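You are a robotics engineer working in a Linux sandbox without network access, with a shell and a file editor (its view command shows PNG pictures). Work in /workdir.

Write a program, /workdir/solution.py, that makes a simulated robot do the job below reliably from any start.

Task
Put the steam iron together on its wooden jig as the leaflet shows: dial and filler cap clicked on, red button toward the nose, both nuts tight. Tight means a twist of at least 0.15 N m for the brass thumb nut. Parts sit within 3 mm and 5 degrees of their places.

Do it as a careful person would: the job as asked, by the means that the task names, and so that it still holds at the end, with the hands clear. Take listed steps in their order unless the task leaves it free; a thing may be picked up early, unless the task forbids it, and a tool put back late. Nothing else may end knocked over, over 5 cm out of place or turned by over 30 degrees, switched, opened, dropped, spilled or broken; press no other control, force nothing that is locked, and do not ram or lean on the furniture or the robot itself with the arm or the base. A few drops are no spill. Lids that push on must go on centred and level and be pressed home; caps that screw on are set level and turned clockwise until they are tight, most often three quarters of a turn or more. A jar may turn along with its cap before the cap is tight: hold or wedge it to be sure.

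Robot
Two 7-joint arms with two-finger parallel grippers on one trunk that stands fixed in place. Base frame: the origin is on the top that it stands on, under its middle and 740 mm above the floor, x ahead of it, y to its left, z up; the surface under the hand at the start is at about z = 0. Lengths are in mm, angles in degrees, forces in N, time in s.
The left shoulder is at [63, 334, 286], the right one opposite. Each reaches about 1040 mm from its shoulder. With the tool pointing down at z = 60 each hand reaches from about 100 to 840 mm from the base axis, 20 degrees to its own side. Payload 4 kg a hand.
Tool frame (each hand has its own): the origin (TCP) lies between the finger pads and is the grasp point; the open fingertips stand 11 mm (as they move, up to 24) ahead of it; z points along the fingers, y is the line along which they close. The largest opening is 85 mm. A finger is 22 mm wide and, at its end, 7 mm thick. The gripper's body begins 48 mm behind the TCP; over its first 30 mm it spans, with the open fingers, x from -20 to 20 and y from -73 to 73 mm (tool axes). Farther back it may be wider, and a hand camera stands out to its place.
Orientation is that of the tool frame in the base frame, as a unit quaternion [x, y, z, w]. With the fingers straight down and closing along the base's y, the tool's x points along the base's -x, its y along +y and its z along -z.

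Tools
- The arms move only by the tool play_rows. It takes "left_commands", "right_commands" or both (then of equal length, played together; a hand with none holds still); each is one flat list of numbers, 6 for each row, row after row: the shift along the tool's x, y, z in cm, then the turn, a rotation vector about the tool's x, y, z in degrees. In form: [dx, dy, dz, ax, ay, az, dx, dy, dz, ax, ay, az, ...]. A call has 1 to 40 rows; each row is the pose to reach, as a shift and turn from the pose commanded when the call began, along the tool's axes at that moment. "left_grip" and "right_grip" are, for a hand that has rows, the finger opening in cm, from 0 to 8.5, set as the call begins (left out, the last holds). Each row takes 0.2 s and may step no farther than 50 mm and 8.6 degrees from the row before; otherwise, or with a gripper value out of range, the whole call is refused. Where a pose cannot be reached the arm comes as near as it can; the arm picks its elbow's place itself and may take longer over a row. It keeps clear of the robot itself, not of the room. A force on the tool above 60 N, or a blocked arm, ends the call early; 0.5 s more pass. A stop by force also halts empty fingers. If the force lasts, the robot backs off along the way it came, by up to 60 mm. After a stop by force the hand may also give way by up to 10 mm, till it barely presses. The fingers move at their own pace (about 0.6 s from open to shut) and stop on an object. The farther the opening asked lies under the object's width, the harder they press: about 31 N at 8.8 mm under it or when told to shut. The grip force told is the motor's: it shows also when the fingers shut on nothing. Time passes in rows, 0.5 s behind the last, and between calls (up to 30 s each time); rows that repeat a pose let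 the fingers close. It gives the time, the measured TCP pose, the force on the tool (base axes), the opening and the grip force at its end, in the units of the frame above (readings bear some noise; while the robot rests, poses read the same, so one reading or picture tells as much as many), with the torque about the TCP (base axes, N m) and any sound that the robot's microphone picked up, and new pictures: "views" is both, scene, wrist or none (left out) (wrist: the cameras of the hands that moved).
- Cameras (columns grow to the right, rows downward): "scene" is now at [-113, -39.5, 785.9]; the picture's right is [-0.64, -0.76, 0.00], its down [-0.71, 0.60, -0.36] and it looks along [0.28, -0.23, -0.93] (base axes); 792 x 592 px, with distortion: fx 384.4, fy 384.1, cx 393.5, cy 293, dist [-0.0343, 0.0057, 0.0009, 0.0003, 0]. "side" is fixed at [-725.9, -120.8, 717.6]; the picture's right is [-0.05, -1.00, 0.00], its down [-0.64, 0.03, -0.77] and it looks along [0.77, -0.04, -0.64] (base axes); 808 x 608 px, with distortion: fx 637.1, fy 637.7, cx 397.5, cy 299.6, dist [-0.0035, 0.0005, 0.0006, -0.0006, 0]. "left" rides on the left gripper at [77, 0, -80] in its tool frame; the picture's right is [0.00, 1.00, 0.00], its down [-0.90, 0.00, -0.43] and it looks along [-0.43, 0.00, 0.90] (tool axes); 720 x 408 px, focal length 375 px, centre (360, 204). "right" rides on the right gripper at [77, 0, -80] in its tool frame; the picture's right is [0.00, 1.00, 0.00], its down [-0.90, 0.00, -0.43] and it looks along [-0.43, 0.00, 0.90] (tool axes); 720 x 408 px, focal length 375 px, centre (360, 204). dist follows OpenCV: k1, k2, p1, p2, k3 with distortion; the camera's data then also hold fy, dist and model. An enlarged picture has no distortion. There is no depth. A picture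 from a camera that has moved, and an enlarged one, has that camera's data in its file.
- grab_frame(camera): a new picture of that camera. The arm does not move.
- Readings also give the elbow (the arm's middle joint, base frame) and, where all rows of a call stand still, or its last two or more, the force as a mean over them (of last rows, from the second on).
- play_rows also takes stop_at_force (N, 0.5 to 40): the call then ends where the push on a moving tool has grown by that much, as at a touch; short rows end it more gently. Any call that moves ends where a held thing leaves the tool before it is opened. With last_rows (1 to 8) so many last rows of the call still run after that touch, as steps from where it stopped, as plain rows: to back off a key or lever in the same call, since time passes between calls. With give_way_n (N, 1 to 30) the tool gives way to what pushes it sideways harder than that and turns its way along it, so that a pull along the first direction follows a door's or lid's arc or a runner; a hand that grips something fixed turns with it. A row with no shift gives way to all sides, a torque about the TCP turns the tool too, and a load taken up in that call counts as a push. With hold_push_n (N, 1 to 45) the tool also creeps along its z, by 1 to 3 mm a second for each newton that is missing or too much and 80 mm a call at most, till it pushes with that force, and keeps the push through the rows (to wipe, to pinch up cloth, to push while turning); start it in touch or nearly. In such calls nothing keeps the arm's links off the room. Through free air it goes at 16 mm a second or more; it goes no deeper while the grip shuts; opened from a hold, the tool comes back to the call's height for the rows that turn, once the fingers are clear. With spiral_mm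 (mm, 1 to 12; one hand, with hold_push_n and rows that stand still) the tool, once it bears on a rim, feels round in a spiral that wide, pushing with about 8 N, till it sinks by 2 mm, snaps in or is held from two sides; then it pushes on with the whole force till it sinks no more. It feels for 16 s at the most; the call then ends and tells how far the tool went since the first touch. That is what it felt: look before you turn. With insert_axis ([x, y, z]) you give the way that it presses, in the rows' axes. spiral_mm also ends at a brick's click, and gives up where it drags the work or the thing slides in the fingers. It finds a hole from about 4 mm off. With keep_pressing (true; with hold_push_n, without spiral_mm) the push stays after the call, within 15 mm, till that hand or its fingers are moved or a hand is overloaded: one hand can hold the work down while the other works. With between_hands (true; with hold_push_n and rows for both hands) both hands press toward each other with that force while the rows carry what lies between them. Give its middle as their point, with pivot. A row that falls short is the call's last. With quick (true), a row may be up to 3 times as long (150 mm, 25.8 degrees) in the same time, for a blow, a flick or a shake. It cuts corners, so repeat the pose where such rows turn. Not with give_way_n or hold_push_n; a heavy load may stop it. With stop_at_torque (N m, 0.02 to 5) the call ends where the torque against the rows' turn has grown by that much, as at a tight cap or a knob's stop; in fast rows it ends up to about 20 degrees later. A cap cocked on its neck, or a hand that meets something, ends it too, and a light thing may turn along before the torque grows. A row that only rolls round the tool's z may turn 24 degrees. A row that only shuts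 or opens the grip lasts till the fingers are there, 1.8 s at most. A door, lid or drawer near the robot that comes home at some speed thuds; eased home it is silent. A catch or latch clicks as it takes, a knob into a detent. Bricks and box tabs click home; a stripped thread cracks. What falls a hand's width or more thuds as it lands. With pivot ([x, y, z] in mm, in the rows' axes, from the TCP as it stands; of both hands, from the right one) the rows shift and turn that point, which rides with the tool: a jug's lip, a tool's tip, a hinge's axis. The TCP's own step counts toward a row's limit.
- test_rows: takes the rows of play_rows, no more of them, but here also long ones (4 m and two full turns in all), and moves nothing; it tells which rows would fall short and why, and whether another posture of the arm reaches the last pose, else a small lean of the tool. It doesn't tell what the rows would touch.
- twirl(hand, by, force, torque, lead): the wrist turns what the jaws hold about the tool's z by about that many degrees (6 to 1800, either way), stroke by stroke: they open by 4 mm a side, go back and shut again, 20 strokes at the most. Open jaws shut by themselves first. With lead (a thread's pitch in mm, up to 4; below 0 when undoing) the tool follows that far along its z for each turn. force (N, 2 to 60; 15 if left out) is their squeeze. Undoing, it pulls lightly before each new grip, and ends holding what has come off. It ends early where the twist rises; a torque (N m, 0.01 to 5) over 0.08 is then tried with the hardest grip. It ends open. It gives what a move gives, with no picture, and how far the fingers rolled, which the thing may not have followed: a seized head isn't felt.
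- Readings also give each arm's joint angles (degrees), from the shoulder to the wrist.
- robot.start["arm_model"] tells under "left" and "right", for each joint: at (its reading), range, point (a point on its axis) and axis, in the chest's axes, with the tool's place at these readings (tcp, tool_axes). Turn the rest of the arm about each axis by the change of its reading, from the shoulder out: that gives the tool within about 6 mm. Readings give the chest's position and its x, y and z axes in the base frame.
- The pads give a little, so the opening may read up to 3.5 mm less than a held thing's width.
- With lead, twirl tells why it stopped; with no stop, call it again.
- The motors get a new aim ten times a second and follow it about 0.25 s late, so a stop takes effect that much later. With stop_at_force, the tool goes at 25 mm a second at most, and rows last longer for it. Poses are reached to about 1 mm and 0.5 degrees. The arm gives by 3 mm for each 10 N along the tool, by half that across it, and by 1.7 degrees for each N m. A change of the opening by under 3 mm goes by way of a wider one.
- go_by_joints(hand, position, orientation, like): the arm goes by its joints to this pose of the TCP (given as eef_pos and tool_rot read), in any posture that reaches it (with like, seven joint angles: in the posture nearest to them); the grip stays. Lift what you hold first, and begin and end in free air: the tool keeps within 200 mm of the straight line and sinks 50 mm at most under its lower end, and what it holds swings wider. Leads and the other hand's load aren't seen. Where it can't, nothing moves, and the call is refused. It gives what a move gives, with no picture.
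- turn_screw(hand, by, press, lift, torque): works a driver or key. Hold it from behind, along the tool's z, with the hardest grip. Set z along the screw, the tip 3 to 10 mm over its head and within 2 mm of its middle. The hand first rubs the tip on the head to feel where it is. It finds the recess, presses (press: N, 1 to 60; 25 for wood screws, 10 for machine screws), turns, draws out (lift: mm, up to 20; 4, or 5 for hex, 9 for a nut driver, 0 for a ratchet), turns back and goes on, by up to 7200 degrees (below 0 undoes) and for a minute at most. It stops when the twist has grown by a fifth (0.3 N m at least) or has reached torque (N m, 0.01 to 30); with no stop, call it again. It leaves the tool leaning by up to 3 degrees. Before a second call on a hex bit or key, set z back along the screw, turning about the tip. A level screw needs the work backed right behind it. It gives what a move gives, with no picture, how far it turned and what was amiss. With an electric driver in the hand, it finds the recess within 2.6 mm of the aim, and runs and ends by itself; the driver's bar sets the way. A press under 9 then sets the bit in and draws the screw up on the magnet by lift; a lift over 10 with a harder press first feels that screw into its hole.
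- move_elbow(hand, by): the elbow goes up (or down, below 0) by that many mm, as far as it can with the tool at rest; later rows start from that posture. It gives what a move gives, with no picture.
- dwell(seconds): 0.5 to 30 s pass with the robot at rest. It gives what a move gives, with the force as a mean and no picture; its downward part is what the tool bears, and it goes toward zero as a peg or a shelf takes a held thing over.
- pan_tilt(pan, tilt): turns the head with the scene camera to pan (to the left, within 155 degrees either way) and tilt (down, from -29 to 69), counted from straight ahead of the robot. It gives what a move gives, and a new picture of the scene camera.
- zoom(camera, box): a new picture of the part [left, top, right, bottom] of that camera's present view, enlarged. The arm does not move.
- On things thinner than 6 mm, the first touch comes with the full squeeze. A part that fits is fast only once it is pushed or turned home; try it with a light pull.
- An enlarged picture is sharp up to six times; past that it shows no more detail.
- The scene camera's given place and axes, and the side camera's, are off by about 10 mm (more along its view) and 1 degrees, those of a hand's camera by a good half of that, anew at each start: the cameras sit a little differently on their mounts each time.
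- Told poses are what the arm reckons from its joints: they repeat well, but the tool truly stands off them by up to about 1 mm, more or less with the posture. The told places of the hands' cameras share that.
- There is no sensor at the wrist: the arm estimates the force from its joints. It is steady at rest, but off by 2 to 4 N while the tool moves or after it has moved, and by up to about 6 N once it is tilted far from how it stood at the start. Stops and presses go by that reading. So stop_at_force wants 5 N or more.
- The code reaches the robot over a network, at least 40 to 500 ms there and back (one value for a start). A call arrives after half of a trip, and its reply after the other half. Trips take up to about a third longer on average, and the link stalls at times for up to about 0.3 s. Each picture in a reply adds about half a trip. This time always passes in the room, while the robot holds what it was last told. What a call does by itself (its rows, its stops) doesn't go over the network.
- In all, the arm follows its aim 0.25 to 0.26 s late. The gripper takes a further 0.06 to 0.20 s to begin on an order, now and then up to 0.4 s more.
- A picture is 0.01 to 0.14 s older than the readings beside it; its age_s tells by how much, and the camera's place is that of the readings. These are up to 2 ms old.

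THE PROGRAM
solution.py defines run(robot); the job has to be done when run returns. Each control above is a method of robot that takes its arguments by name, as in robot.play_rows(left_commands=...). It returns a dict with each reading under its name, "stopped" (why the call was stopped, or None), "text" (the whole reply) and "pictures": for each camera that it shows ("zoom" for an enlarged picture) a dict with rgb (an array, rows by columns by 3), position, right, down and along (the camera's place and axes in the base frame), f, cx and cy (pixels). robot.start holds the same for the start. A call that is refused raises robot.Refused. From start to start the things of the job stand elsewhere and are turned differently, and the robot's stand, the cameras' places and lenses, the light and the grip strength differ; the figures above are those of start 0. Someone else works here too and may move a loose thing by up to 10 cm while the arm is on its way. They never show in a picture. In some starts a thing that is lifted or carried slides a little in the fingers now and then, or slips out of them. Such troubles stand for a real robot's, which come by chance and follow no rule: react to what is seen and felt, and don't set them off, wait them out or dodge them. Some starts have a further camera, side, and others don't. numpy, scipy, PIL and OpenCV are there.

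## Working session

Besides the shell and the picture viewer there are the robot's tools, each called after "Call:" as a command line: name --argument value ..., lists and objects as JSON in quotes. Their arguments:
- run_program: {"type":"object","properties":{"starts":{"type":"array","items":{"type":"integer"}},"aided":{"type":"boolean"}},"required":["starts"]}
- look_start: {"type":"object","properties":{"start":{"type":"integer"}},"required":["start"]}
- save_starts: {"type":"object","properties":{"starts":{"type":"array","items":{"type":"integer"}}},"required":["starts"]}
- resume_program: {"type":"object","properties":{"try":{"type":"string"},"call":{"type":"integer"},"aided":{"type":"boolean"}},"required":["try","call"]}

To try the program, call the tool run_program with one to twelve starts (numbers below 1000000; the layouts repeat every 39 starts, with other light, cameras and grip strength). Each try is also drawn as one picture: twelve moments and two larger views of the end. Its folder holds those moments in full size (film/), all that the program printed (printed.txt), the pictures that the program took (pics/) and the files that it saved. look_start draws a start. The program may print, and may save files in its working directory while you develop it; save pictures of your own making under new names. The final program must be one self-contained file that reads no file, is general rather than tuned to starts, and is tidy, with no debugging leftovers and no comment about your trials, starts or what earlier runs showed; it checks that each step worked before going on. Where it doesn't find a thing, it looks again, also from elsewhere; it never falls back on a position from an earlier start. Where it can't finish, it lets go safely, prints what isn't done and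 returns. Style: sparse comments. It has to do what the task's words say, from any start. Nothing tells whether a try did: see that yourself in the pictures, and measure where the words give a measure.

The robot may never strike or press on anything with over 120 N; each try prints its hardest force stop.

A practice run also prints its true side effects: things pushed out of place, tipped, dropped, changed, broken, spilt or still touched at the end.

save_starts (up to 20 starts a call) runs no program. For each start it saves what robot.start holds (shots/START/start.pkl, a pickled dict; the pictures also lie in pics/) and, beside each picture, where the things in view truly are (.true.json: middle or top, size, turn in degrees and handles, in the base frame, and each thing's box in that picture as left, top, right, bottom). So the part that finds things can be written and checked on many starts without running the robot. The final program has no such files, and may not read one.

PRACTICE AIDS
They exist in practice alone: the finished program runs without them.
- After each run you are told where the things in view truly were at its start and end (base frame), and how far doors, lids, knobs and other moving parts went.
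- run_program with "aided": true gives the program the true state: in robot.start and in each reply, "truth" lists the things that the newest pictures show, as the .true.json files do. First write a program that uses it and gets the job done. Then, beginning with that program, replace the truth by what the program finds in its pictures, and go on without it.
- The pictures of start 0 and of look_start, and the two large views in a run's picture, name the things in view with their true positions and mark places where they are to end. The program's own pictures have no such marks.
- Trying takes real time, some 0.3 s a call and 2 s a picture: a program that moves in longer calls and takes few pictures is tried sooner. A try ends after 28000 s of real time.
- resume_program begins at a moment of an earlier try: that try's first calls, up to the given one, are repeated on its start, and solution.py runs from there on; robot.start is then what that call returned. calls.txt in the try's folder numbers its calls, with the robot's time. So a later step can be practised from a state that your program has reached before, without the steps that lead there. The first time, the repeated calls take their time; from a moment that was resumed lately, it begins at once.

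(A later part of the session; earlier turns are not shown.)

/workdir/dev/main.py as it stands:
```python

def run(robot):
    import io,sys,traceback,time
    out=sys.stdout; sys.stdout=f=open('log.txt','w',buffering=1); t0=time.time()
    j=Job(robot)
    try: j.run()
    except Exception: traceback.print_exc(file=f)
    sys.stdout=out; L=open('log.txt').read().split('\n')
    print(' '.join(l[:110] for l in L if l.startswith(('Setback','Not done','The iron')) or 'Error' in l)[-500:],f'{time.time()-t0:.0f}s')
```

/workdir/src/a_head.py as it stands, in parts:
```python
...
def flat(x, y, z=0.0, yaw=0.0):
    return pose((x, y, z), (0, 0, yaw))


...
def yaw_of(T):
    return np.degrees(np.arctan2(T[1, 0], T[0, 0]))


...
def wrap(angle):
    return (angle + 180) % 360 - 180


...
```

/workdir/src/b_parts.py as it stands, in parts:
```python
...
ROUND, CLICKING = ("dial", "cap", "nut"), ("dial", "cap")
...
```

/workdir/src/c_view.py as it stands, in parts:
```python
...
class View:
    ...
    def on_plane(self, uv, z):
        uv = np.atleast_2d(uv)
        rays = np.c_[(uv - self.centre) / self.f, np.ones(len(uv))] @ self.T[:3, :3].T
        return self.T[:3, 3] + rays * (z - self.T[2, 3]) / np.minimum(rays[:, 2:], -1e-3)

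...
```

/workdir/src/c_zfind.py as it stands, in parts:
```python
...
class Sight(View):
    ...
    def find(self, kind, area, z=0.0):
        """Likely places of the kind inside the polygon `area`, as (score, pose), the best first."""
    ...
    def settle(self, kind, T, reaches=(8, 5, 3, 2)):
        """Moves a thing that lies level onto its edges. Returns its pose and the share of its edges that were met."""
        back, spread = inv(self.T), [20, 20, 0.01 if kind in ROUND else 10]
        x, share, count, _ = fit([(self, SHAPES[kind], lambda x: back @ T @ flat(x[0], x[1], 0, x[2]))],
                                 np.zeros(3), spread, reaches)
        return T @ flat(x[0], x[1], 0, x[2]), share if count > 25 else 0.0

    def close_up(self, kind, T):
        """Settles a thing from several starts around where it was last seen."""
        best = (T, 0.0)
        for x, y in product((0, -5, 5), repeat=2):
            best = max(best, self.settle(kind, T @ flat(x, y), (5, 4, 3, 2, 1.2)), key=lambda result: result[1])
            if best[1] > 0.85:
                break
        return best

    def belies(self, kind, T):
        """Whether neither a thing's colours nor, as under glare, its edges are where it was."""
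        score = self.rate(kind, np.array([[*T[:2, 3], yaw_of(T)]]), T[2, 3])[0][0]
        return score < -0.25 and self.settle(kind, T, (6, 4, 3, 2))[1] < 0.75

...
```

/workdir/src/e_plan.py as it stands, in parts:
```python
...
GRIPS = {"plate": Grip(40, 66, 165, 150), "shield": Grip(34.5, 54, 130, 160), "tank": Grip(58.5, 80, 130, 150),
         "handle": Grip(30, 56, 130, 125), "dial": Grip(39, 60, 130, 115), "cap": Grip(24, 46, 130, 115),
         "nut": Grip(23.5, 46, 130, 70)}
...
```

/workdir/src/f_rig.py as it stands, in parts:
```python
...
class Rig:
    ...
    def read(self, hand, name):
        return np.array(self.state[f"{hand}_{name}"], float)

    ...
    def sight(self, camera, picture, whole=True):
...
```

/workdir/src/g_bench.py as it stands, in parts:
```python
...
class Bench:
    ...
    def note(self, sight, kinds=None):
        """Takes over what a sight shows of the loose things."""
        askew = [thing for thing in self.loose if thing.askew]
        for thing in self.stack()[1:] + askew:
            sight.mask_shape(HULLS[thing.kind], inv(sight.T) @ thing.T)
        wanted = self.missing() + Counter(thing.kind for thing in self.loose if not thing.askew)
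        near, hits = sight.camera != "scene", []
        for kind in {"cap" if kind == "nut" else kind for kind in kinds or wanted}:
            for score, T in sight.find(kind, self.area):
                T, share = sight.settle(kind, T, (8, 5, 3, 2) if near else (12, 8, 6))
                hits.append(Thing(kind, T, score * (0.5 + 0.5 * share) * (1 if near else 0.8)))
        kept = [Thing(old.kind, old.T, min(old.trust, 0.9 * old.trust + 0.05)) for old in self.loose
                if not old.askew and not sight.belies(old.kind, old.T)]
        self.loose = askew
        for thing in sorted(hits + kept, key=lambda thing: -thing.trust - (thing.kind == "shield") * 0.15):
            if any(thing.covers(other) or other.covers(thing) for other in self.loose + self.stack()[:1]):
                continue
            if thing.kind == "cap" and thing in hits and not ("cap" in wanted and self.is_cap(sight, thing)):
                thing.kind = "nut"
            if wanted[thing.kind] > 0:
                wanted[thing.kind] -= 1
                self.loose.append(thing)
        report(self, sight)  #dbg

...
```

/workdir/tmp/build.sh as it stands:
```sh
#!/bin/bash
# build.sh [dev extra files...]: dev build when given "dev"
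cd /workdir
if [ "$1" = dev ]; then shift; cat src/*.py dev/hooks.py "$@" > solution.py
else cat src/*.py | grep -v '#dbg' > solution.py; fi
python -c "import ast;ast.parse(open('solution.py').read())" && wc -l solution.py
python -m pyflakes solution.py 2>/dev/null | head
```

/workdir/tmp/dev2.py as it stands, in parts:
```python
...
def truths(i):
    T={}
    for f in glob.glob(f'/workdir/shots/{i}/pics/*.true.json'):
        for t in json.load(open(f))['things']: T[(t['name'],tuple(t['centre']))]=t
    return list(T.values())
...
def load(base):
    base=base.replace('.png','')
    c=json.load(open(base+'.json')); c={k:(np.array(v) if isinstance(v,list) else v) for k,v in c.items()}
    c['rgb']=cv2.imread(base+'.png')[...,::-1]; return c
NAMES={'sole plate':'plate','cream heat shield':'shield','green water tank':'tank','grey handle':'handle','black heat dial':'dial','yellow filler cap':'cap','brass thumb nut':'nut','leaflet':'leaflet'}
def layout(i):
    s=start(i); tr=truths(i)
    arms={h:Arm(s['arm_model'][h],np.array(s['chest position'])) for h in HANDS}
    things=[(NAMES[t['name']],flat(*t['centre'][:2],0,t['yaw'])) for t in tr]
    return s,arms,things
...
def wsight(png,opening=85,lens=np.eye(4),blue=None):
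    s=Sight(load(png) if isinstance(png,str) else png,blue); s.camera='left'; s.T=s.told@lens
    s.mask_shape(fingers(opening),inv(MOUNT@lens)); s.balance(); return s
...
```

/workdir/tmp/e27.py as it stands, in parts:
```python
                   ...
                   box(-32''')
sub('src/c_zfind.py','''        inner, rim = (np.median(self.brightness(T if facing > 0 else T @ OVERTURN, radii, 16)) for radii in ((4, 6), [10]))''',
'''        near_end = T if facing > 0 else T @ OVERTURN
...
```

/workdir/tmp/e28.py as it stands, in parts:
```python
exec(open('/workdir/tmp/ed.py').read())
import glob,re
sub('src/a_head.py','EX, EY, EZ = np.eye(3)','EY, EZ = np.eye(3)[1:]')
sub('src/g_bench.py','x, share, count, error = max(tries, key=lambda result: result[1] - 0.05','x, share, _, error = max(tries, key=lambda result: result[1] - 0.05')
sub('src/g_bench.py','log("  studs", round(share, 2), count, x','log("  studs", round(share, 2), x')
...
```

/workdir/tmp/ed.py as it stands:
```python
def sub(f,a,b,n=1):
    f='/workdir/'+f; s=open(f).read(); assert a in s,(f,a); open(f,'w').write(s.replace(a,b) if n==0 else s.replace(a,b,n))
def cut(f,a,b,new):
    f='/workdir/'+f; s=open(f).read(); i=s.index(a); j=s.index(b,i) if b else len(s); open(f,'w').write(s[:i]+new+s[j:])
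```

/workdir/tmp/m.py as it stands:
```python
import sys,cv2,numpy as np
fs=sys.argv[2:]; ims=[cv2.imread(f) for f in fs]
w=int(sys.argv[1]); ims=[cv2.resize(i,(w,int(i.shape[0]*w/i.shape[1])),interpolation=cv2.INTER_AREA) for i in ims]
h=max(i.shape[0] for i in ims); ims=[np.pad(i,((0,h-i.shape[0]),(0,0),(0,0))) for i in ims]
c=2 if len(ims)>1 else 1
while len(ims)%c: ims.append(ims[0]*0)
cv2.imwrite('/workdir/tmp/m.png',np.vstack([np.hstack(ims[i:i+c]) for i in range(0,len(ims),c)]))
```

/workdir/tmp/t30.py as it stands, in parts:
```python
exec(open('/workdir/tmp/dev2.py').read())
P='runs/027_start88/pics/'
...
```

View /workdir/tmp/m.png

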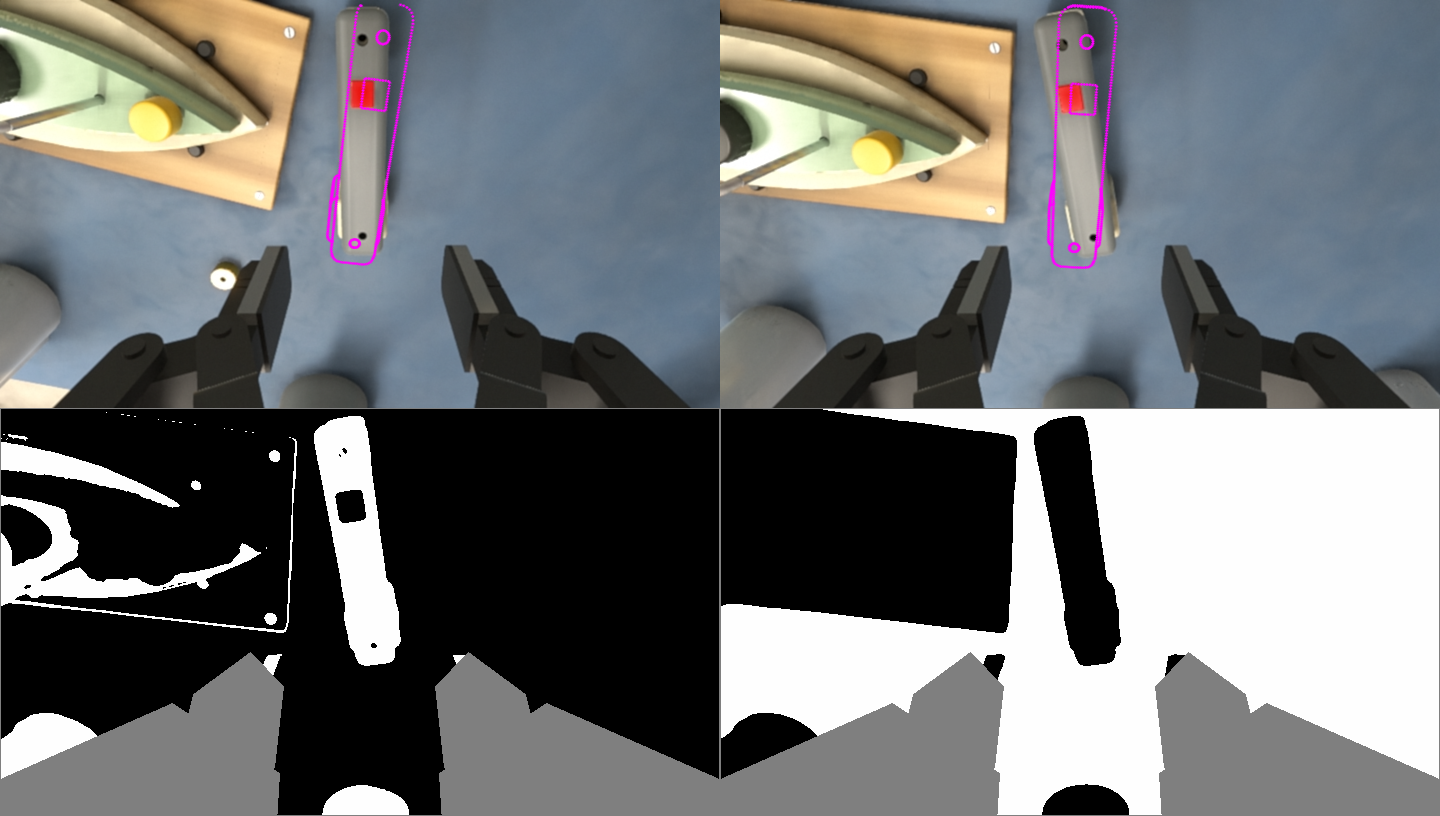

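```bash
cd /workdir && for s in 85 86; do echo == $s; awk '{printf "%s:%s ", $1, substr($4,1,2)}' runs/027_start$s/calls.txt | cut -c1-2100 | tail -c 1750; echo; done
```

```text
== 85
61:zo 62:zo 63:zo 64:pa 65:go 66:dw 67:gr 68:pl 69:go 70:go 71:go 72:dw 73:gr 74:pl 75:pl 76:gr 77:pl 78:pl 79:pl 80:dw 81:gr 82:pl 83:pl 84:gr 85:go 86:go 87:pl 88:pl 89:gr 90:pl 91:pl 92:pl 93:gr 94:pl 95:pl 96:gr 97:pl 98:gr 99:pl 100:gr 101:pl 102:gr 103:pl 104:pl 105:gr 106:pl 107:go 108:go 109:go 110:go 111:dw 112:gr 113:pl 114:pl 115:gr 116:pl 117:pl 118:pl 119:dw 120:gr 121:pl 122:pl 123:gr 124:go 125:go 126:pl 127:pl 128:gr 129:pl 130:pl 131:pl 132:pl 133:gr 134:pl 135:gr 136:pl 137:pl 138:gr 139:pl 140:go 141:go 142:go 143:dw 144:gr 145:pl 146:pl 147:gr 148:pl 149:pl 150:pl 151:dw 152:gr 153:pl 154:pl 155:gr 156:go 157:go 158:pl 159:pl 160:gr 161:pl 162:gr 163:pl 164:pl 165:pl 166:gr 167:pl 168:gr 169:pl 170:gr 171:pl 172:gr 173:pl 174:gr 175:pl 176:gr 177:pl 178:gr 179:pl 180:gr 181:pl 182:gr 183:pl 184:pl 185:gr 186:pl 187:go 188:go 189:dw 190:gr 191:pl 192:pl 193:gr 194:pl 195:pl 196:pl 197:dw 198:gr 199:zo 200:pl 201:pl 202:gr 203:zo 204:go 205:go 206:pl 207:pl 208:gr 209:zo 210:pl 211:gr 212:zo 213:pl 214:pl 215:pl 216:gr 217:pl 218:go 219:dw 220:gr 221:pl 222:pl 223:gr 224:pl 225:pl 226:pl 227:pl 228:dw 229:gr 230:zo 231:pl 232:pl 233:gr 234:zo 235:pl 236:go 237:dw 238:gr 239:zo 240:pl 241:pl 242:pl 243:pl 244:pl 245:go 246:dw 247:gr 248:pl 249:pl 250:gr 251:pl 252:pl 253:pl 254:dw 255:gr 256:zo 257:pl 258:pl 259:gr 260:zo 261:pl 262:go 263:dw 264:gr 265:zo 266:pl 267:pl 268:pl 269:pl 270:pl 271:go 272:go 273:go 274:go 275:dw 276:gr 277:pl 278:pl 279:gr 280:pl 281:pl 282:pl 283:dw 284:gr 285:zo 286:pl 287:pl 288:gr 289:zo 290:go 291:go 292:pl 293:pl 294:pl 295:pl 296:pl 297:gr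 298:zo 299:pl 300:gr 301:zo 302:pl 303:gr 304:zo 305:pl 306:pl 307:pl 308:gr 309:go 310:go 311:pa 312:pa 313:pl 314:go 315:dw 316

== 86
61:pl 62:gr 63:pl 64:gr 65:pl 66:go 67:go 68:go 69:dw 70:gr 71:go 72:go 73:go 74:dw 75:gr 76:pl 77:pl 78:gr 79:pl 80:gr 81:pl 82:pl 83:gr 84:pl 85:gr 86:go 87:go 88:go 89:dw 90:gr 91:go 92:go 93:go 94:dw 95:gr 96:pl 97:pl 98:gr 99:pl 100:pl 101:pl 102:dw 103:pl 104:pl 105:pl 106:gr 107:pl 108:go 109:dw 110:gr 111:pl 112:pl 113:gr 114:pl 115:pl 116:pl 117:dw 118:gr 119:pl 120:pl 121:gr 122:go 123:go 124:pl 125:pl 126:gr 127:pl 128:gr 129:pl 130:pl 131:pl 132:gr 133:pl 134:gr 135:pl 136:gr 137:pl 138:pl 139:gr 140:pl 141:go 142:go 143:go 144:dw 145:gr 146:pl 147:pl 148:gr 149:pl 150:pl 151:pl 152:pl 153:dw 154:pl 155:pl 156:pl 157:go 158:dw 159:gr 160:pl 161:pl 162:gr 163:pl 164:pl 165:pl 166:dw 167:gr 168:pl 169:pl 170:gr 171:go 172:go 173:go 174:pl 175:pl 176:gr 177:pl 178:gr 179:pl 180:pl 181:pl 182:gr 183:pl 184:gr 185:pl 186:pl 187:gr 188:pl 189:go 190:go 191:dw 192:gr 193:pl 194:pl 195:gr 196:pl 197:pl 198:pl 199:dw 200:gr 201:pl 202:pl 203:gr 204:go 205:go 206:pl 207:pl 208:gr 209:pl 210:gr 211:pl 212:pl 213:pl 214:gr 215:pl 216:gr 217:pl 218:gr 219:pl 220:gr 221:pl 222:gr 223:pl 224:gr 225:pl 226:gr 227:pl 228:gr 229:pl 230:gr 231:pl 232:gr 233:pl 234:pl 235:gr 236:pl 237:go 238:go 239:go 240:dw 241:gr 242:pl 243:pl 244:gr 245:pl 246:pl 247:pl 248:dw 249:gr 250:zo 251:pl 252:pl 253:gr 254:zo 255:go 256:go 257:pl 258:pl 259:gr 260:zo 261:pl 262:gr 263:zo 264:pl 265:pl 266:pl 267:gr 268:pl 269:go 270:dw 271:gr 272:pl 273:pl 274:gr 275:pl 276:pl 277:pl 278:pl 279:dw 280:gr 281:zo 282:pl 283:pl 284:gr 285:zo 286:go 287:pl 288:pl 289:gr 290:zo 291:pl 292:gr 293:zo 294:pl 295:gr 296:zo 297:pl 298:pl 299:pl 300:gr 301:pl 302:go 303:go 304:go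 305:go 306:dw 307:gr 308:pl 309:pl 310:gr 311:pl 312:pl 313:pl 314:dw 315:gr 316
```

View /workdir/runs/027_start85/film.png

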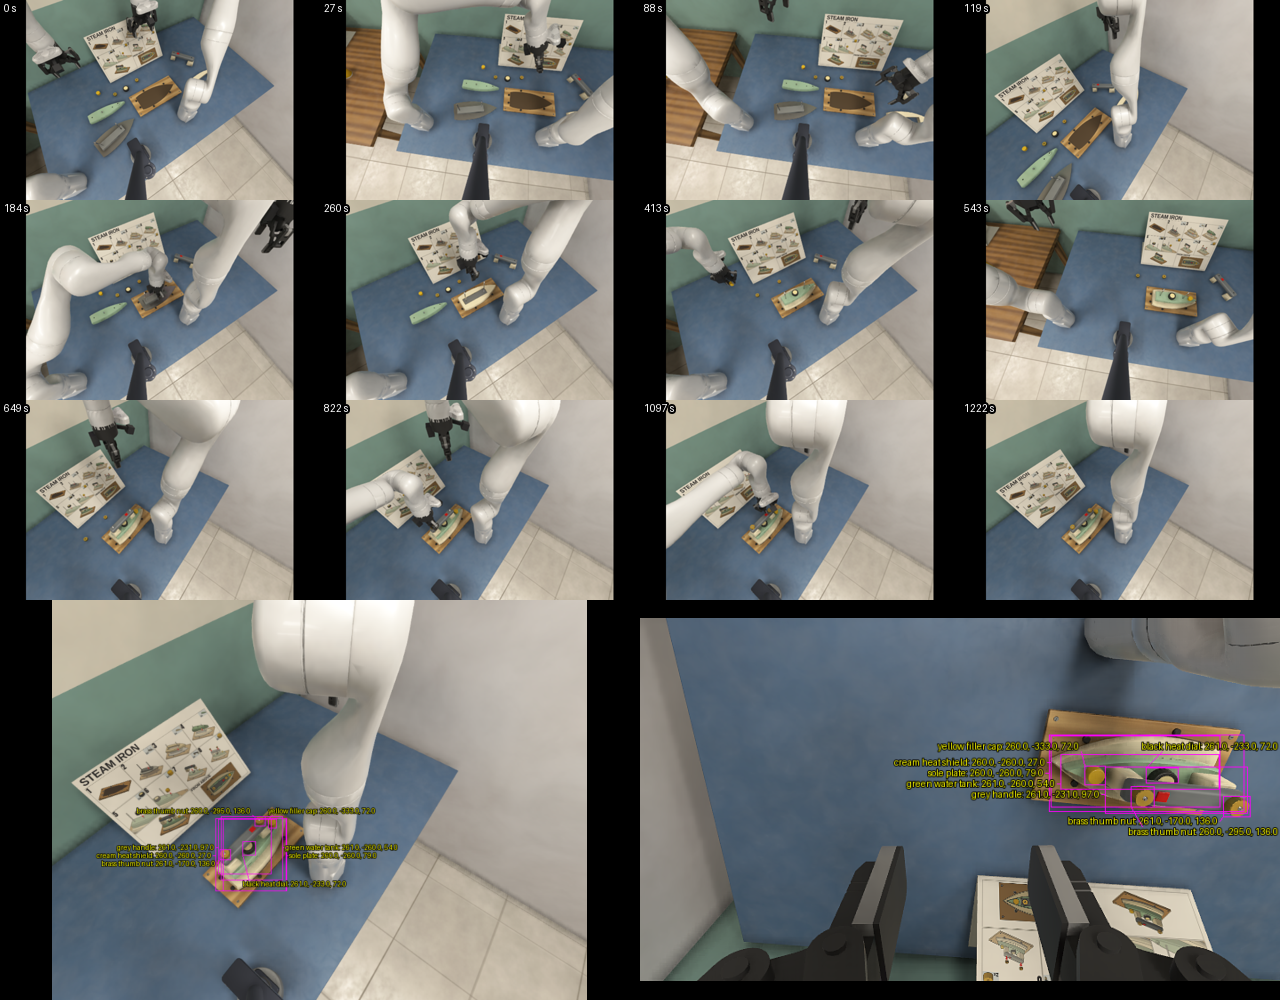

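```bash
cd /workdir && cat > tmp/e29.py <<'EOF'
exec(open('/workdir/tmp/ed.py').read())
cut('src/c_zfind.py','    def close_up(self','    def belies','''    def close_up(self, kind, T):
        """Settles a thing from several starts around where it seems to be."""
        best = (T, 0.0)
        for yaw, x, y in product((0,) if kind in ROUND else (0, -5, 5, -10, 10), (0, -5, 5), (0, -5, 5)):
            tried = self.settle(kind, T @ flat(x, y, 0, yaw), (5, 4, 3, 2, 1.2))
            best = max(best, tried, key=lambda result: result[1])
            if best[1] > 0.85:
                break
        return best

''')
sub('src/g_bench.py','''            for score, T in sight.find(kind, self.area):
                T, share = sight.settle(kind, T, (8, 5, 3, 2) if near else (12, 8, 6))
''','''            for score, guess in sight.find(kind, self.area):
                T, share = sight.settle(kind, guess, (8, 5, 3, 2) if near else (12, 8, 6))
                if near and share < 0.65 < score and kind in GRIPS:
                    T, share = max((T, share), sight.close_up(kind, guess), key=lambda result: result[1])
''')
EOF
python tmp/e29.py && cat > tmp/t31.py <<'EOF'
exec(open('/workdir/tmp/dev2.py').read())
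import time
for run in sys.argv[1:]:
    st=int(run.split('start')[1]); tr=[(NAMES[t['name']],t) for t in truths(st%39)]
    fs=sorted(glob.glob(f'runs/{run}/pics/*_left.png')+glob.glob(f'runs/{run}/pics/*_right.png'),key=lambda f:int(os.path.basename(f).split('_')[0]))
    n=0;ch=0;t0=0;blue=None
    for f in fs[2:]:
        p=load(f)
        if p['position'][2]<230: continue
        try: s=wsight(p,70)
        except Exception as e: continue
        if s.blue is None: continue
        c=s.on_plane(s.centre,0)[0,:2]
        if norm(c-p['position'][:2])>500: continue
        area=c+np.array([[-1,-1],[1,-1],[1,1],[-1,1.]])*300
        for kind in ('plate','shield','tank','handle'):
            for sc,G in s.find(kind,area):
                if sc<=0.65: continue
                T,sh=s.settle(kind,G); n+=1
                if sh<0.65:
                    t=time.time(); T2,sh2=s.close_up(kind,G); t0+=time.time()-t
                    if sh2>sh:
                        ch+=1
                        tt=next(t for k,t in tr if k==kind)
                        e=lambda T:f"{norm(T[:2,3]-tt['centre'][:2]):.0f}mm/{wrap(yaw_of(T)-tt['yaw']):.0f}"
                        print(' ',os.path.basename(f),kind,round(sc,2),round(sh,2),e(T),'->',round(sh2,2),e(T2))
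    print(run,n,ch,round(t0,1))
EOF
(timeout 550 python tmp/t31.py 027_start88 027_start78 > tmp/a.txt 2>&1 &  timeout 550 python tmp/t31.py 027_start86 027_start80 027_start89 > tmp/b.txt 2>&1; wait); cat tmp/a.txt tmp/b.txt | cut -c1-110 | awk 'NR<90'
```

```text
  029_left.png plate 0.65 0.59 4mm/1 -> 0.65 9mm/1
  029_left.png handle 0.8 0.26 15mm/-26 -> 0.35 8mm/-13
  039_right.png handle 0.66 0.34 18mm/-10 -> 0.44 16mm/-5
  070_left.png plate 0.71 0.16 32mm/-161 -> 0.23 40mm/-166
  087_right.png plate 1.0 0.59 7mm/-1 -> 0.68 5mm/-0
  087_right.png plate 0.73 0.19 11mm/-161 -> 0.2 15mm/-162
  277_left.png tank 0.79 0.21 79mm/180 -> 0.31 77mm/173
  281_left.png tank 0.81 0.15 77mm/-176 -> 0.25 71mm/-169
  286_left.png tank 0.84 0.29 97mm/176 -> 0.29 97mm/176
  289_left.png tank 0.88 0.29 89mm/175 -> 0.3 93mm/176
  292_left.png tank 0.72 0.3 80mm/175 -> 0.33 75mm/174
  312_left.png plate 0.73 0.11 304mm/160 -> 0.13 300mm/165
  437_right.png handle 0.9 0.25 4mm/-8 -> 0.5 7mm/1
  443_right.png handle 0.9 0.28 3mm/-12 -> 0.47 3mm/1
  448_right.png handle 0.9 0.45 6mm/-3 -> 0.45 7mm/1
  453_right.png handle 0.9 0.26 3mm/-5 -> 0.46 7mm/1
  458_right.png handle 0.9 0.26 3mm/-12 -> 0.47 7mm/1
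  463_right.png handle 0.9 0.43 6mm/-3 -> 0.46 4mm/1
  469_right.png handle 0.9 0.27 4mm/-12 -> 0.48 7mm/1
  474_right.png handle 0.9 0.23 2mm/-9 -> 0.48 3mm/1
  479_right.png handle 0.9 0.3 2mm/-7 -> 0.47 7mm/1
  484_right.png handle 0.9 0.26 3mm/-12 -> 0.46 3mm/1
  490_right.png handle 0.9 0.27 3mm/-12 -> 0.47 3mm/1
  495_right.png handle 0.9 0.27 3mm/-11 -> 0.47 3mm/1
  500_right.png handle 0.9 0.27 3mm/-12 -> 0.46 7mm/1
  505_right.png handle 0.9 0.29 3mm/-12 -> 0.45 7mm/1
  509_right.png handle 0.9 0.3 3mm/-8 -> 0.47 4mm/1
  514_right.png handle 0.9 0.27 3mm/-11 -> 0.48 7mm/1
  520_right.png handle 0.9 0.27 3mm/-8 -> 0.46 7mm/1
  525_right.png handle 0.9 0.27 3mm/-7 -> 0.47 7mm/1
  530_right.png handle 0.9 0.26 2mm/-8 -> 0.49 8mm/1
  535_right.png handle 0.9 0.25 2mm/-8 -> 0.47 7mm/1
  540_right.png handle 0.9 0.29 3mm/-7 -> 0.47 7mm/1
  546_right.png handle 0.9 0.28 2mm/-12 -> 0.47 3mm/1
  551_right.png handle 0.9 0.29 4mm/-12 -> 0.46 7mm/1
  556_right.png handle 0.9 0.29 3mm/-12 -> 0.47 7mm/1
  561_right.png handle 0.9 0.28 3mm/-8 -> 0.46 3mm/1
  566_right.png handle 0.9 0.26 2mm/-9 -> 0.46 3mm/1
  571_right.png handle 0.9 0.23 3mm/-11 -> 0.48 7mm/1
  577_right.png handle 0.9 0.26 4mm/-12 -> 0.46 7mm/1
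  584_left.png handle 0.9 0.58 4mm/-2 -> 0.91 3mm/1
027_start88 54 41 19.0
  063_right.png plate 0.71 0.19 512mm/-163 -> 0.26 523mm/-158
  082_left.png plate 0.71 0.53 72mm/180 -> 0.55 61mm/180
  159_left.png tank 0.86 0.3 41mm/174 -> 0.3 41mm/174
  321_right.png plate 0.72 0.14 431mm/-11 -> 0.17 426mm/-14
  349_right.png plate 0.66 0.12 488mm/-162 -> 0.16 502mm/-152
  351_right.png plate 0.66 0.13 488mm/-162 -> 0.17 501mm/-150
  354_right.png plate 0.69 0.11 504mm/-159 -> 0.18 509mm/-156
  356_right.png plate 0.66 0.13 498mm/-163 -> 0.17 496mm/-165
  358_right.png plate 0.66 0.12 500mm/-163 -> 0.17 497mm/-148
  375_right.png plate 0.66 0.11 486mm/-159 -> 0.18 505mm/-150
  494_left.png plate 0.66 0.07 513mm/-153 -> 0.09 529mm/-145
027_start78 17 11 6.6
  021_left.png handle 0.9 0.39 7mm/-3 -> 0.52 10mm/1
  074_left.png plate 0.66 0.06 239mm/-102 -> 0.17 255mm/-115
  078_left.png plate 0.82 0.25 19mm/-6 -> 0.31 9mm/1
  080_left.png plate 0.68 0.11 235mm/-113 -> 0.14 244mm/-119
  088_right.png plate 0.73 0.26 14mm/163 -> 0.42 19mm/178
  088_right.png tank 0.72 0.22 14mm/-6 -> 0.5 11mm/-1
  088_right.png tank 0.65 0.2 36mm/170 -> 0.21 46mm/168
  094_left.png plate 0.66 0.08 244mm/-104 -> 0.16 249mm/-113
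  100_left.png plate 0.66 0.08 246mm/-104 -> 0.16 250mm/-114
  106_left.png plate 0.68 0.09 233mm/-111 -> 0.13 244mm/-119
  112_right.png plate 0.73 0.25 11mm/162 -> 0.27 9mm/162
  112_right.png tank 0.75 0.24 10mm/-9 -> 0.6 8mm/-0
  118_left.png plate 0.66 0.07 249mm/-104 -> 0.16 255mm/-115
  136_left.png tank 0.86 0.34 23mm/-0 -> 0.38 23mm/1
  228_left.png tank 0.81 0.34 15mm/0 -> 0.38 15mm/0
  350_left.png handle 0.9 0.57 2mm/1 -> 0.59 3mm/-1
027_start86 23 16 8.5
  015_left.png plate 0.71 0.22 18mm/-163 -> 0.25 32mm/-170
  020_left.png plate 0.68 0.3 538mm/118 -> 0.31 538mm/118
  043_right.png plate 0.86 0.3 527mm/117 -> 0.32 530mm/114
  043_right.png shield 0.87 0.63 9mm/-1 -> 0.69 10mm/-1
  043_right.png shield 0.73 0.46 73mm/180 -> 0.46 72mm/-175
  083_left.png plate 0.71 0.41 74mm/179 -> 0.53 64mm/179
  167_left.png tank 0.77 0.28 48mm/175 -> 0.3 42mm/173
  314_right.png handle 0.9 0.47 8mm/-4 -> 0.77 5mm/-1
027_start80 14 8 3.4
  021_left.png tank 0.93 0.3 14mm/1 -> 0.38 10mm/1
  021_left.png tank 0.83 0.25 21mm/176 -> 0.32 22mm/175
  071_left.png plate 0.68 0.44 72mm/180 -> 0.46 83mm/180
  085_left.png plate 0.68 0.4 70mm/179 -> 0.47 85mm/179
  105_left.png plate 0.73 0.51 63mm/179 -> 0.55 55mm/179
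027_start89 14 5 3.1
```

```bash
cd /workdir; tmp/build.sh dev dev/main.py; cat tmp/lg.sh
```

```text
2189 solution.py
#!/bin/bash
# lg.sh RUN [from call] [width]
awk -v n=${2:-0} '{ if (match($0,/^\[[0-9]+\]/)) c=substr($0,2,RLENGTH-2)+0; if (c>=n) print }' /workdir/runs/$1/log.txt | awk '/TRUE/{ if(p ~ /located|verify|close look/) {sub(/^ +/," "); sub(/ est .*/,""); printf "%s", $0}; p=""; next} {p=$0} /^\[[0-9]+\] +(held|stage|line up|inspect|hole|note|posture off|KEEP|studs|twirl)/{next} /FORCE;/ && !/heard/{next} {sub(/\[ *-?[0-9]+\. .*\] None/,""); if(/heard/){h=$0; sub(/.*heard/,"heard",h); $0=$1" "h}; printf "\n%s", $0}' | cut -c1-${3:-170}
```

Call:
run_program --starts '[85,86,88]' --aided true

```text
start 85: the program ran to its end; ended at 1210 s after 478 calls; force stops 0; side effects: none; picture: runs/028_start85/film.png
truly, at the start (base frame, mm): sole plate middle [170.0, 59.0, 67.0], turned -77.0 degrees; cream heat shield middle [184.0, -596.0, 9.0], turned -84.0 degrees; green water tank middle [322.0, 47.0, 19.0], turned -92.0 degrees; grey handle middle [389.0, -552.0, 33.0], turned 35.0 degrees; black heat dial middle [401.0, -115.0, 8.0], turned -107.0 degrees; yellow filler cap middle [470.0, 49.0, 8.0], turned 69.0 degrees; brass thumb nut middle [402.0, -38.0, 7.0], turned -151.0 degrees; brass thumb nut middle [420.0, -204.0, 7.0], turned -161.0 degrees; leaflet middle [599.0, -256.0, 133.0], turned -89.0 degrees
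truly, at the end (base frame, mm): sole plate middle [260.0, -260.0, 79.0], turned -91.0 degrees; cream heat shield middle [260.0, -260.0, 27.0], turned -91.0 degrees; green water tank middle [260.0, -260.0, 54.0], turned -91.0 degrees; grey handle middle [261.0, -231.0, 97.0], turned -91.0 degrees; black heat dial middle [261.0, -233.0, 72.0], turned -137.0 degrees; yellow filler cap middle [259.0, -333.0, 72.0], turned 19.0 degrees; brass thumb nut middle [261.0, -170.0, 136.0], turned 122.0 degrees; brass thumb nut middle [260.0, -295.0, 136.0], turned 121.0 degrees
Setback: the cap cannot be put on as it is held. Setback: the cap cannot be put on as it is held. The iron is put together. 1053s

start 86: the program ran to its end; ended at 1266 s after 440 calls; force stops 0; side effects: none; picture: runs/028_start86/film.png
truly, at the start (base frame, mm): sole plate middle [231.0, 454.0, 67.0], turned 106.0 degrees; cream heat shield middle [452.0, -334.0, 9.0], turned -24.0 degrees; green water tank middle [496.0, 454.0, 19.0], turned 84.0 degrees; grey handle middle [129.0, -127.0, 33.0], turned -107.0 degrees; black heat dial middle [193.0, 177.0, 8.0], turned -67.0 degrees; yellow filler cap middle [465.0, 117.0, 8.0], turned -30.0 degrees; brass thumb nut middle [480.0, -87.0, 7.0], turned 52.0 degrees; brass thumb nut middle [477.0, -29.0, 7.0], turned -93.0 degrees; leaflet middle [644.0, 15.0, 133.0], turned -84.0 degrees
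truly, at the end (base frame, mm): sole plate middle [310.0, 39.0, 79.0], turned -91.0 degrees; cream heat shield middle [310.0, 40.0, 27.0], turned -91.0 degrees; green water tank middle [309.0, 41.0, 54.0], turned -91.0 degrees; grey handle middle [310.0, 68.0, 97.0], turned -90.0 degrees; black heat dial middle [310.0, 68.0, 72.0], turned -98.0 degrees; yellow filler cap middle [308.0, -32.0, 72.0], turned -47.0 degrees; brass thumb nut middle [310.0, 4.0, 136.0], turned -4.0 degrees; brass thumb nut middle [311.0, 129.0, 136.0], turned 170.0 degrees
The iron is put together. 1069s

start 88: the program ran to its end; ended at 1449 s after 612 calls; force stops 0; side effects: none; picture: runs/028_start88/film.png
truly, at the start (base frame, mm): sole plate middle [178.0, 612.0, 67.0], turned 167.0 degrees; cream heat shield middle [262.0, -150.0, 9.0], turned -129.0 degrees; green water tank middle [542.0, 526.0, 19.0], turned -173.0 degrees; grey handle middle [322.0, 46.0, 33.0], turned 16.0 degrees; black heat dial middle [440.0, 272.0, 8.0], turned -38.0 degrees; yellow filler cap middle [445.0, 46.0, 8.0], turned 42.0 degrees; brass thumb nut middle [390.0, 463.0, 7.0], turned 33.0 degrees; brass thumb nut middle [155.0, 130.0, 7.0], turned 47.0 degrees; leaflet middle [624.0, 192.0, 133.0], turned -91.0 degrees
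truly, at the end (base frame, mm): sole plate middle [310.0, 239.0, 79.0], turned -91.0 degrees; cream heat shield middle [310.0, 240.0, 27.0], turned -90.0 degrees; green water tank middle [309.0, 241.0, 54.0], turned -91.0 degrees; grey handle middle [310.0, 269.0, 97.0], turned -91.0 degrees; black heat dial middle [310.0, 268.0, 72.0], turned -22.0 degrees; yellow filler cap middle [309.0, 168.0, 72.0], turned 8.0 degrees; brass thumb nut middle [311.0, 329.0, 136.0], turned -42.0 degrees; brass thumb nut middle [310.0, 204.0, 136.0], turned -19.0 degrees
Setback: the shield has left the fingers. Setback: the tank could not be approached. The iron is put together. 1239s
```

```bash
cd /workdir; tmp/lg.sh 028_start85 215 130 | head -30; echo; echo ======; tmp/lg.sh 028_start88 100 130 | awk 'NR<62'
```

```text
[217] plan cap seat left 1.2 
[220]   close look [-0.44  0.09] 0.96 TRUE [470.0, 49.0] 69.0 0 [0.0, 16.0]
Setback: the cap cannot be put on as it is held.
[231] lay down [293.55  -2.61] -20
[240] plan cap seat left 1.2 
[243] plan cap seat left 1.3 
[246]   close look [-0.73  0.16] 1.0 TRUE [293.0, -4.0] 49.0 0 [0.0, 16.0]
Setback: the cap cannot be put on as it is held.
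[257] lay down [293.55  -2.61] 0
[266] plan cap seat right 3.5 
[273] plan cap seat right 2.6 
[276]   close look [0.16 0.22] 1.0 TRUE [293.0, -5.0] 50.0 0 [0.0, 16.0]
[299] heard: snap / row 12: FORCE; 
[302] verify cap 0.95 [-0.13 -0.91 -1.22] 0.04 0.13 TRUE [261.0, -334.0] 19.0 0 [64.0, 80.0]
[302] plan handle seat right 1.9 
[306] plan handle seat right 1.0 
[309]   close look [ 0.41 -0.18] 0.92 TRUE [389.0, -552.0] 35.0 0 [0.0, 66.0]
[346] verify handle 0.92 [-0.69  0.99 -1.53] 0.29 0.07 TRUE [262.0, -231.0] -90.0 0 [64.0, 130.0]
[346] plan nut seat left 0.6 
[351] plan nut seat left 0.2 
[354]   close look [ 0.44 -4.6 ] 0.92 TRUE [402.0, -38.0] -151.0 0 [0.0, 13.0]
[391] verify nut 1 0.95 [ 0.02 -0.72  4.66] 1.28 0.47 TRUE [261.0, -171.0] 179.0 0 [135.0, 148.0]
[404]  > twirl {'hand': 'left', 'by': 180, 'force': 60, 'torque': 0.25, 'lead': 0.8} t 880.8 [ 260.8 -169.3  160.8] F [ 1.4 -0.1  
[406]  > twirl {'hand': 'left', 'by': 180, 'force': 60, 'torque': 0.25, 'lead': 0.8} t 894.5 [ 261.  -169.1  159.5] F [-0.4  1.   
[410] verify nut 1 0.9 [ 0.11  0.08 -0.59] 0.75 0.03 TRUE [261.0, -169.0] 122.0 0 [130.0, 143.0]
[410] plan nut seat left 0.5 
[415] plan nut seat left 0.2 
[418]   close look [-3.13 -3.51] 0.89 TRUE [420.0, -204.0] -161.0 0 [0.0, 13.0]
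[446] verify nut 2 0.96 [ 0.58 -0.49  4.9 ] 1.65 -0.12 TRUE [261.0, -294.0] -154.0 0 [135.0, 148.0]

======

[109] verify plate 0.77 [-0.5  -0.18  1.35] 0.38 0.22 TRUE [310.0, 240.0] -90.0 0 [12.0, 146.0]
[109] plan shield seat left 1.2 
[114] plan shield seat left 0.6 
[117]   close look [-0.57  0.31] 0.84 TRUE [262.0, -150.0] -129.0 0 [0.0, 18.0]
[124] heard: thud
Setback: the shield has left the fingers.
[137] plan shield seat left 1.1 
[142] plan shield seat left 0.6 
[145]   close look [-0.09  0.21] 0.82 TRUE [262.0, -150.0] -128.0 0 [0.0, 18.0]
[170] verify shield 0.87 [ 0.27  0.14 -0.47] 0.42 0.47 TRUE [310.0, 240.0] -89.0 0 [18.0, 36.0]
[170] plan tank seat left 2.7 
[174] plan tank seat left 2.0 
[177]   close look [ 0.09 -1.9 ] 0.43 TRUE [542.0, 526.0] -173.0 0 [0.0, 37.0]
[179] plan tank seat left 1.9 
[182]   close look [-4.45 -0.33] 0.49 TRUE [542.0, 526.0] -173.0 0 [0.0, 37.0]
[184] plan tank seat left 2.4 
[187]   close look [ 0.39 -1.59] 0.26 TRUE [542.0, 526.0] -173.0 0 [0.0, 37.0]
[189] plan tank seat left 2.3 
[192]   close look [13.08  0.94] 0.44 TRUE [542.0, 526.0] -173.0 0 [0.0, 37.0]
[194] plan tank seat left 2.3 
[197]   close look [1.78 0.13] 0.25 TRUE [542.0, 526.0] -173.0 0 [0.0, 37.0]
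[199] plan tank seat left 2.0 
[202] plan tank seat left 1.6 
[205]   close look [ 6.35 -0.49] 0.29 TRUE [542.0, 526.0] -173.0 0 [0.0, 37.0]
[214] plan tank seat left 3.4 
[217] plan tank seat left 2.3 
[220]   close look [ 4.62 -1.59] 0.45 TRUE [542.0, 526.0] -173.0 0 [0.0, 37.0]
[222] plan tank seat left 2.2 
[225]   close look [-4.81 -0.32] 0.5 TRUE [542.0, 526.0] -173.0 0 [0.0, 37.0]
[235] plan tank seat left 4.4 
[238] plan tank seat left 3.2 
[241]   close look [-9.98 -0.78] 0.49 TRUE [542.0, 526.0] -173.0 0 [0.0, 37.0]
[243] plan tank lay left 16.4 
Setback: the tank could not be approached.
[247] plan tank seat left 1.7 
[250] plan tank seat left 2.2 
[253]   close look [-11.27  -0.45] 0.48 TRUE [542.0, 526.0] -173.0 0 [0.0, 37.0]
[255] plan tank seat left 6.7 
[258] plan tank seat left 9.5 
[261] plan tank seat left 4.0 
[264] plan tank seat left 1.9 
[267]   close look [-0.7  -0.05] 0.5 TRUE [542.0, 526.0] -173.0 0 [0.0, 37.0]
[277] plan tank seat left 5.7 
[280] plan tank seat left 2.7 
[283]   close look [ 0.25 -1.97] 0.46 TRUE [542.0, 526.0] -173.0 0 [0.0, 37.0]
[285] plan tank seat left 2.2 
[288]   close look [-4.53 -0.43] 0.51 TRUE [542.0, 526.0] -173.0 0 [0.0, 37.0]
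[290] plan tank lay left 14.9 
[293]   close look [-12.25   0.  ] 0.15 TRUE [542.0, 526.0] -173.0 0 [0.0, 37.0]
[295] plan tank seat left 3.0 
[298]   close look [-0.5   0.43] 0.8 TRUE [542.0, 526.0] -173.0 0 [0.0, 37.0]
[337] verify tank 0.77 [-0.19 -0.18 -0.56] 0.78 -0.27 TRUE [309.0, 241.0] -90.0 0 [36.0, 73.0]
[337] plan dial seat left 1.5 
[341] plan dial seat left 1.3 
[344]   close look [-0.03  0.12] 0.96 TRUE [440.0, 272.0] -38.0 0 [0.0, 16.0]
[368] heard: snap / row 10: FORCE; 
[371] verify dial 0.97 [-0.25 -0.    1.42] 1.53 -0.24 TRUE [309.0, 269.0] -22.0 0 [64.0, 80.0]
[371] plan cap seat right 1.0 
[378] plan cap seat right 0.4 
[381]   close look [0.18 0.52] 1.0 TRUE [445.0, 46.0] 42.0 0 [0.0, 16.0]
```

```bash
cd /workdir && R=runs/028_start88; python tmp/m.py 720 $R/d177_close.jpg $R/d182_close.jpg $R/d192_close.jpg $R/d298_close.jpg; grep -E '^\[(17[0-9]|18[0-9]|19[0-9]|29[0-9])\] note' $R/log.txt | grep -o '^\[[0-9]*\] note [a-z]*\|ta([^)]*)' | tr '\n' ' '
```

```text
[174] note left ta(619,538,8|0.42) [179] note left ta(633,539,7|0.33) [184] note left ta(555,532,18|0.33) [189] note left ta(614,536,5|0.38) [194] note left ta(554,532,18|0.35) [199] note left ta(580,531,-167|0.37) [290] note left ta(634,540,174|0.24) [295] note left ta(541,528,-173|0.43) 
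```

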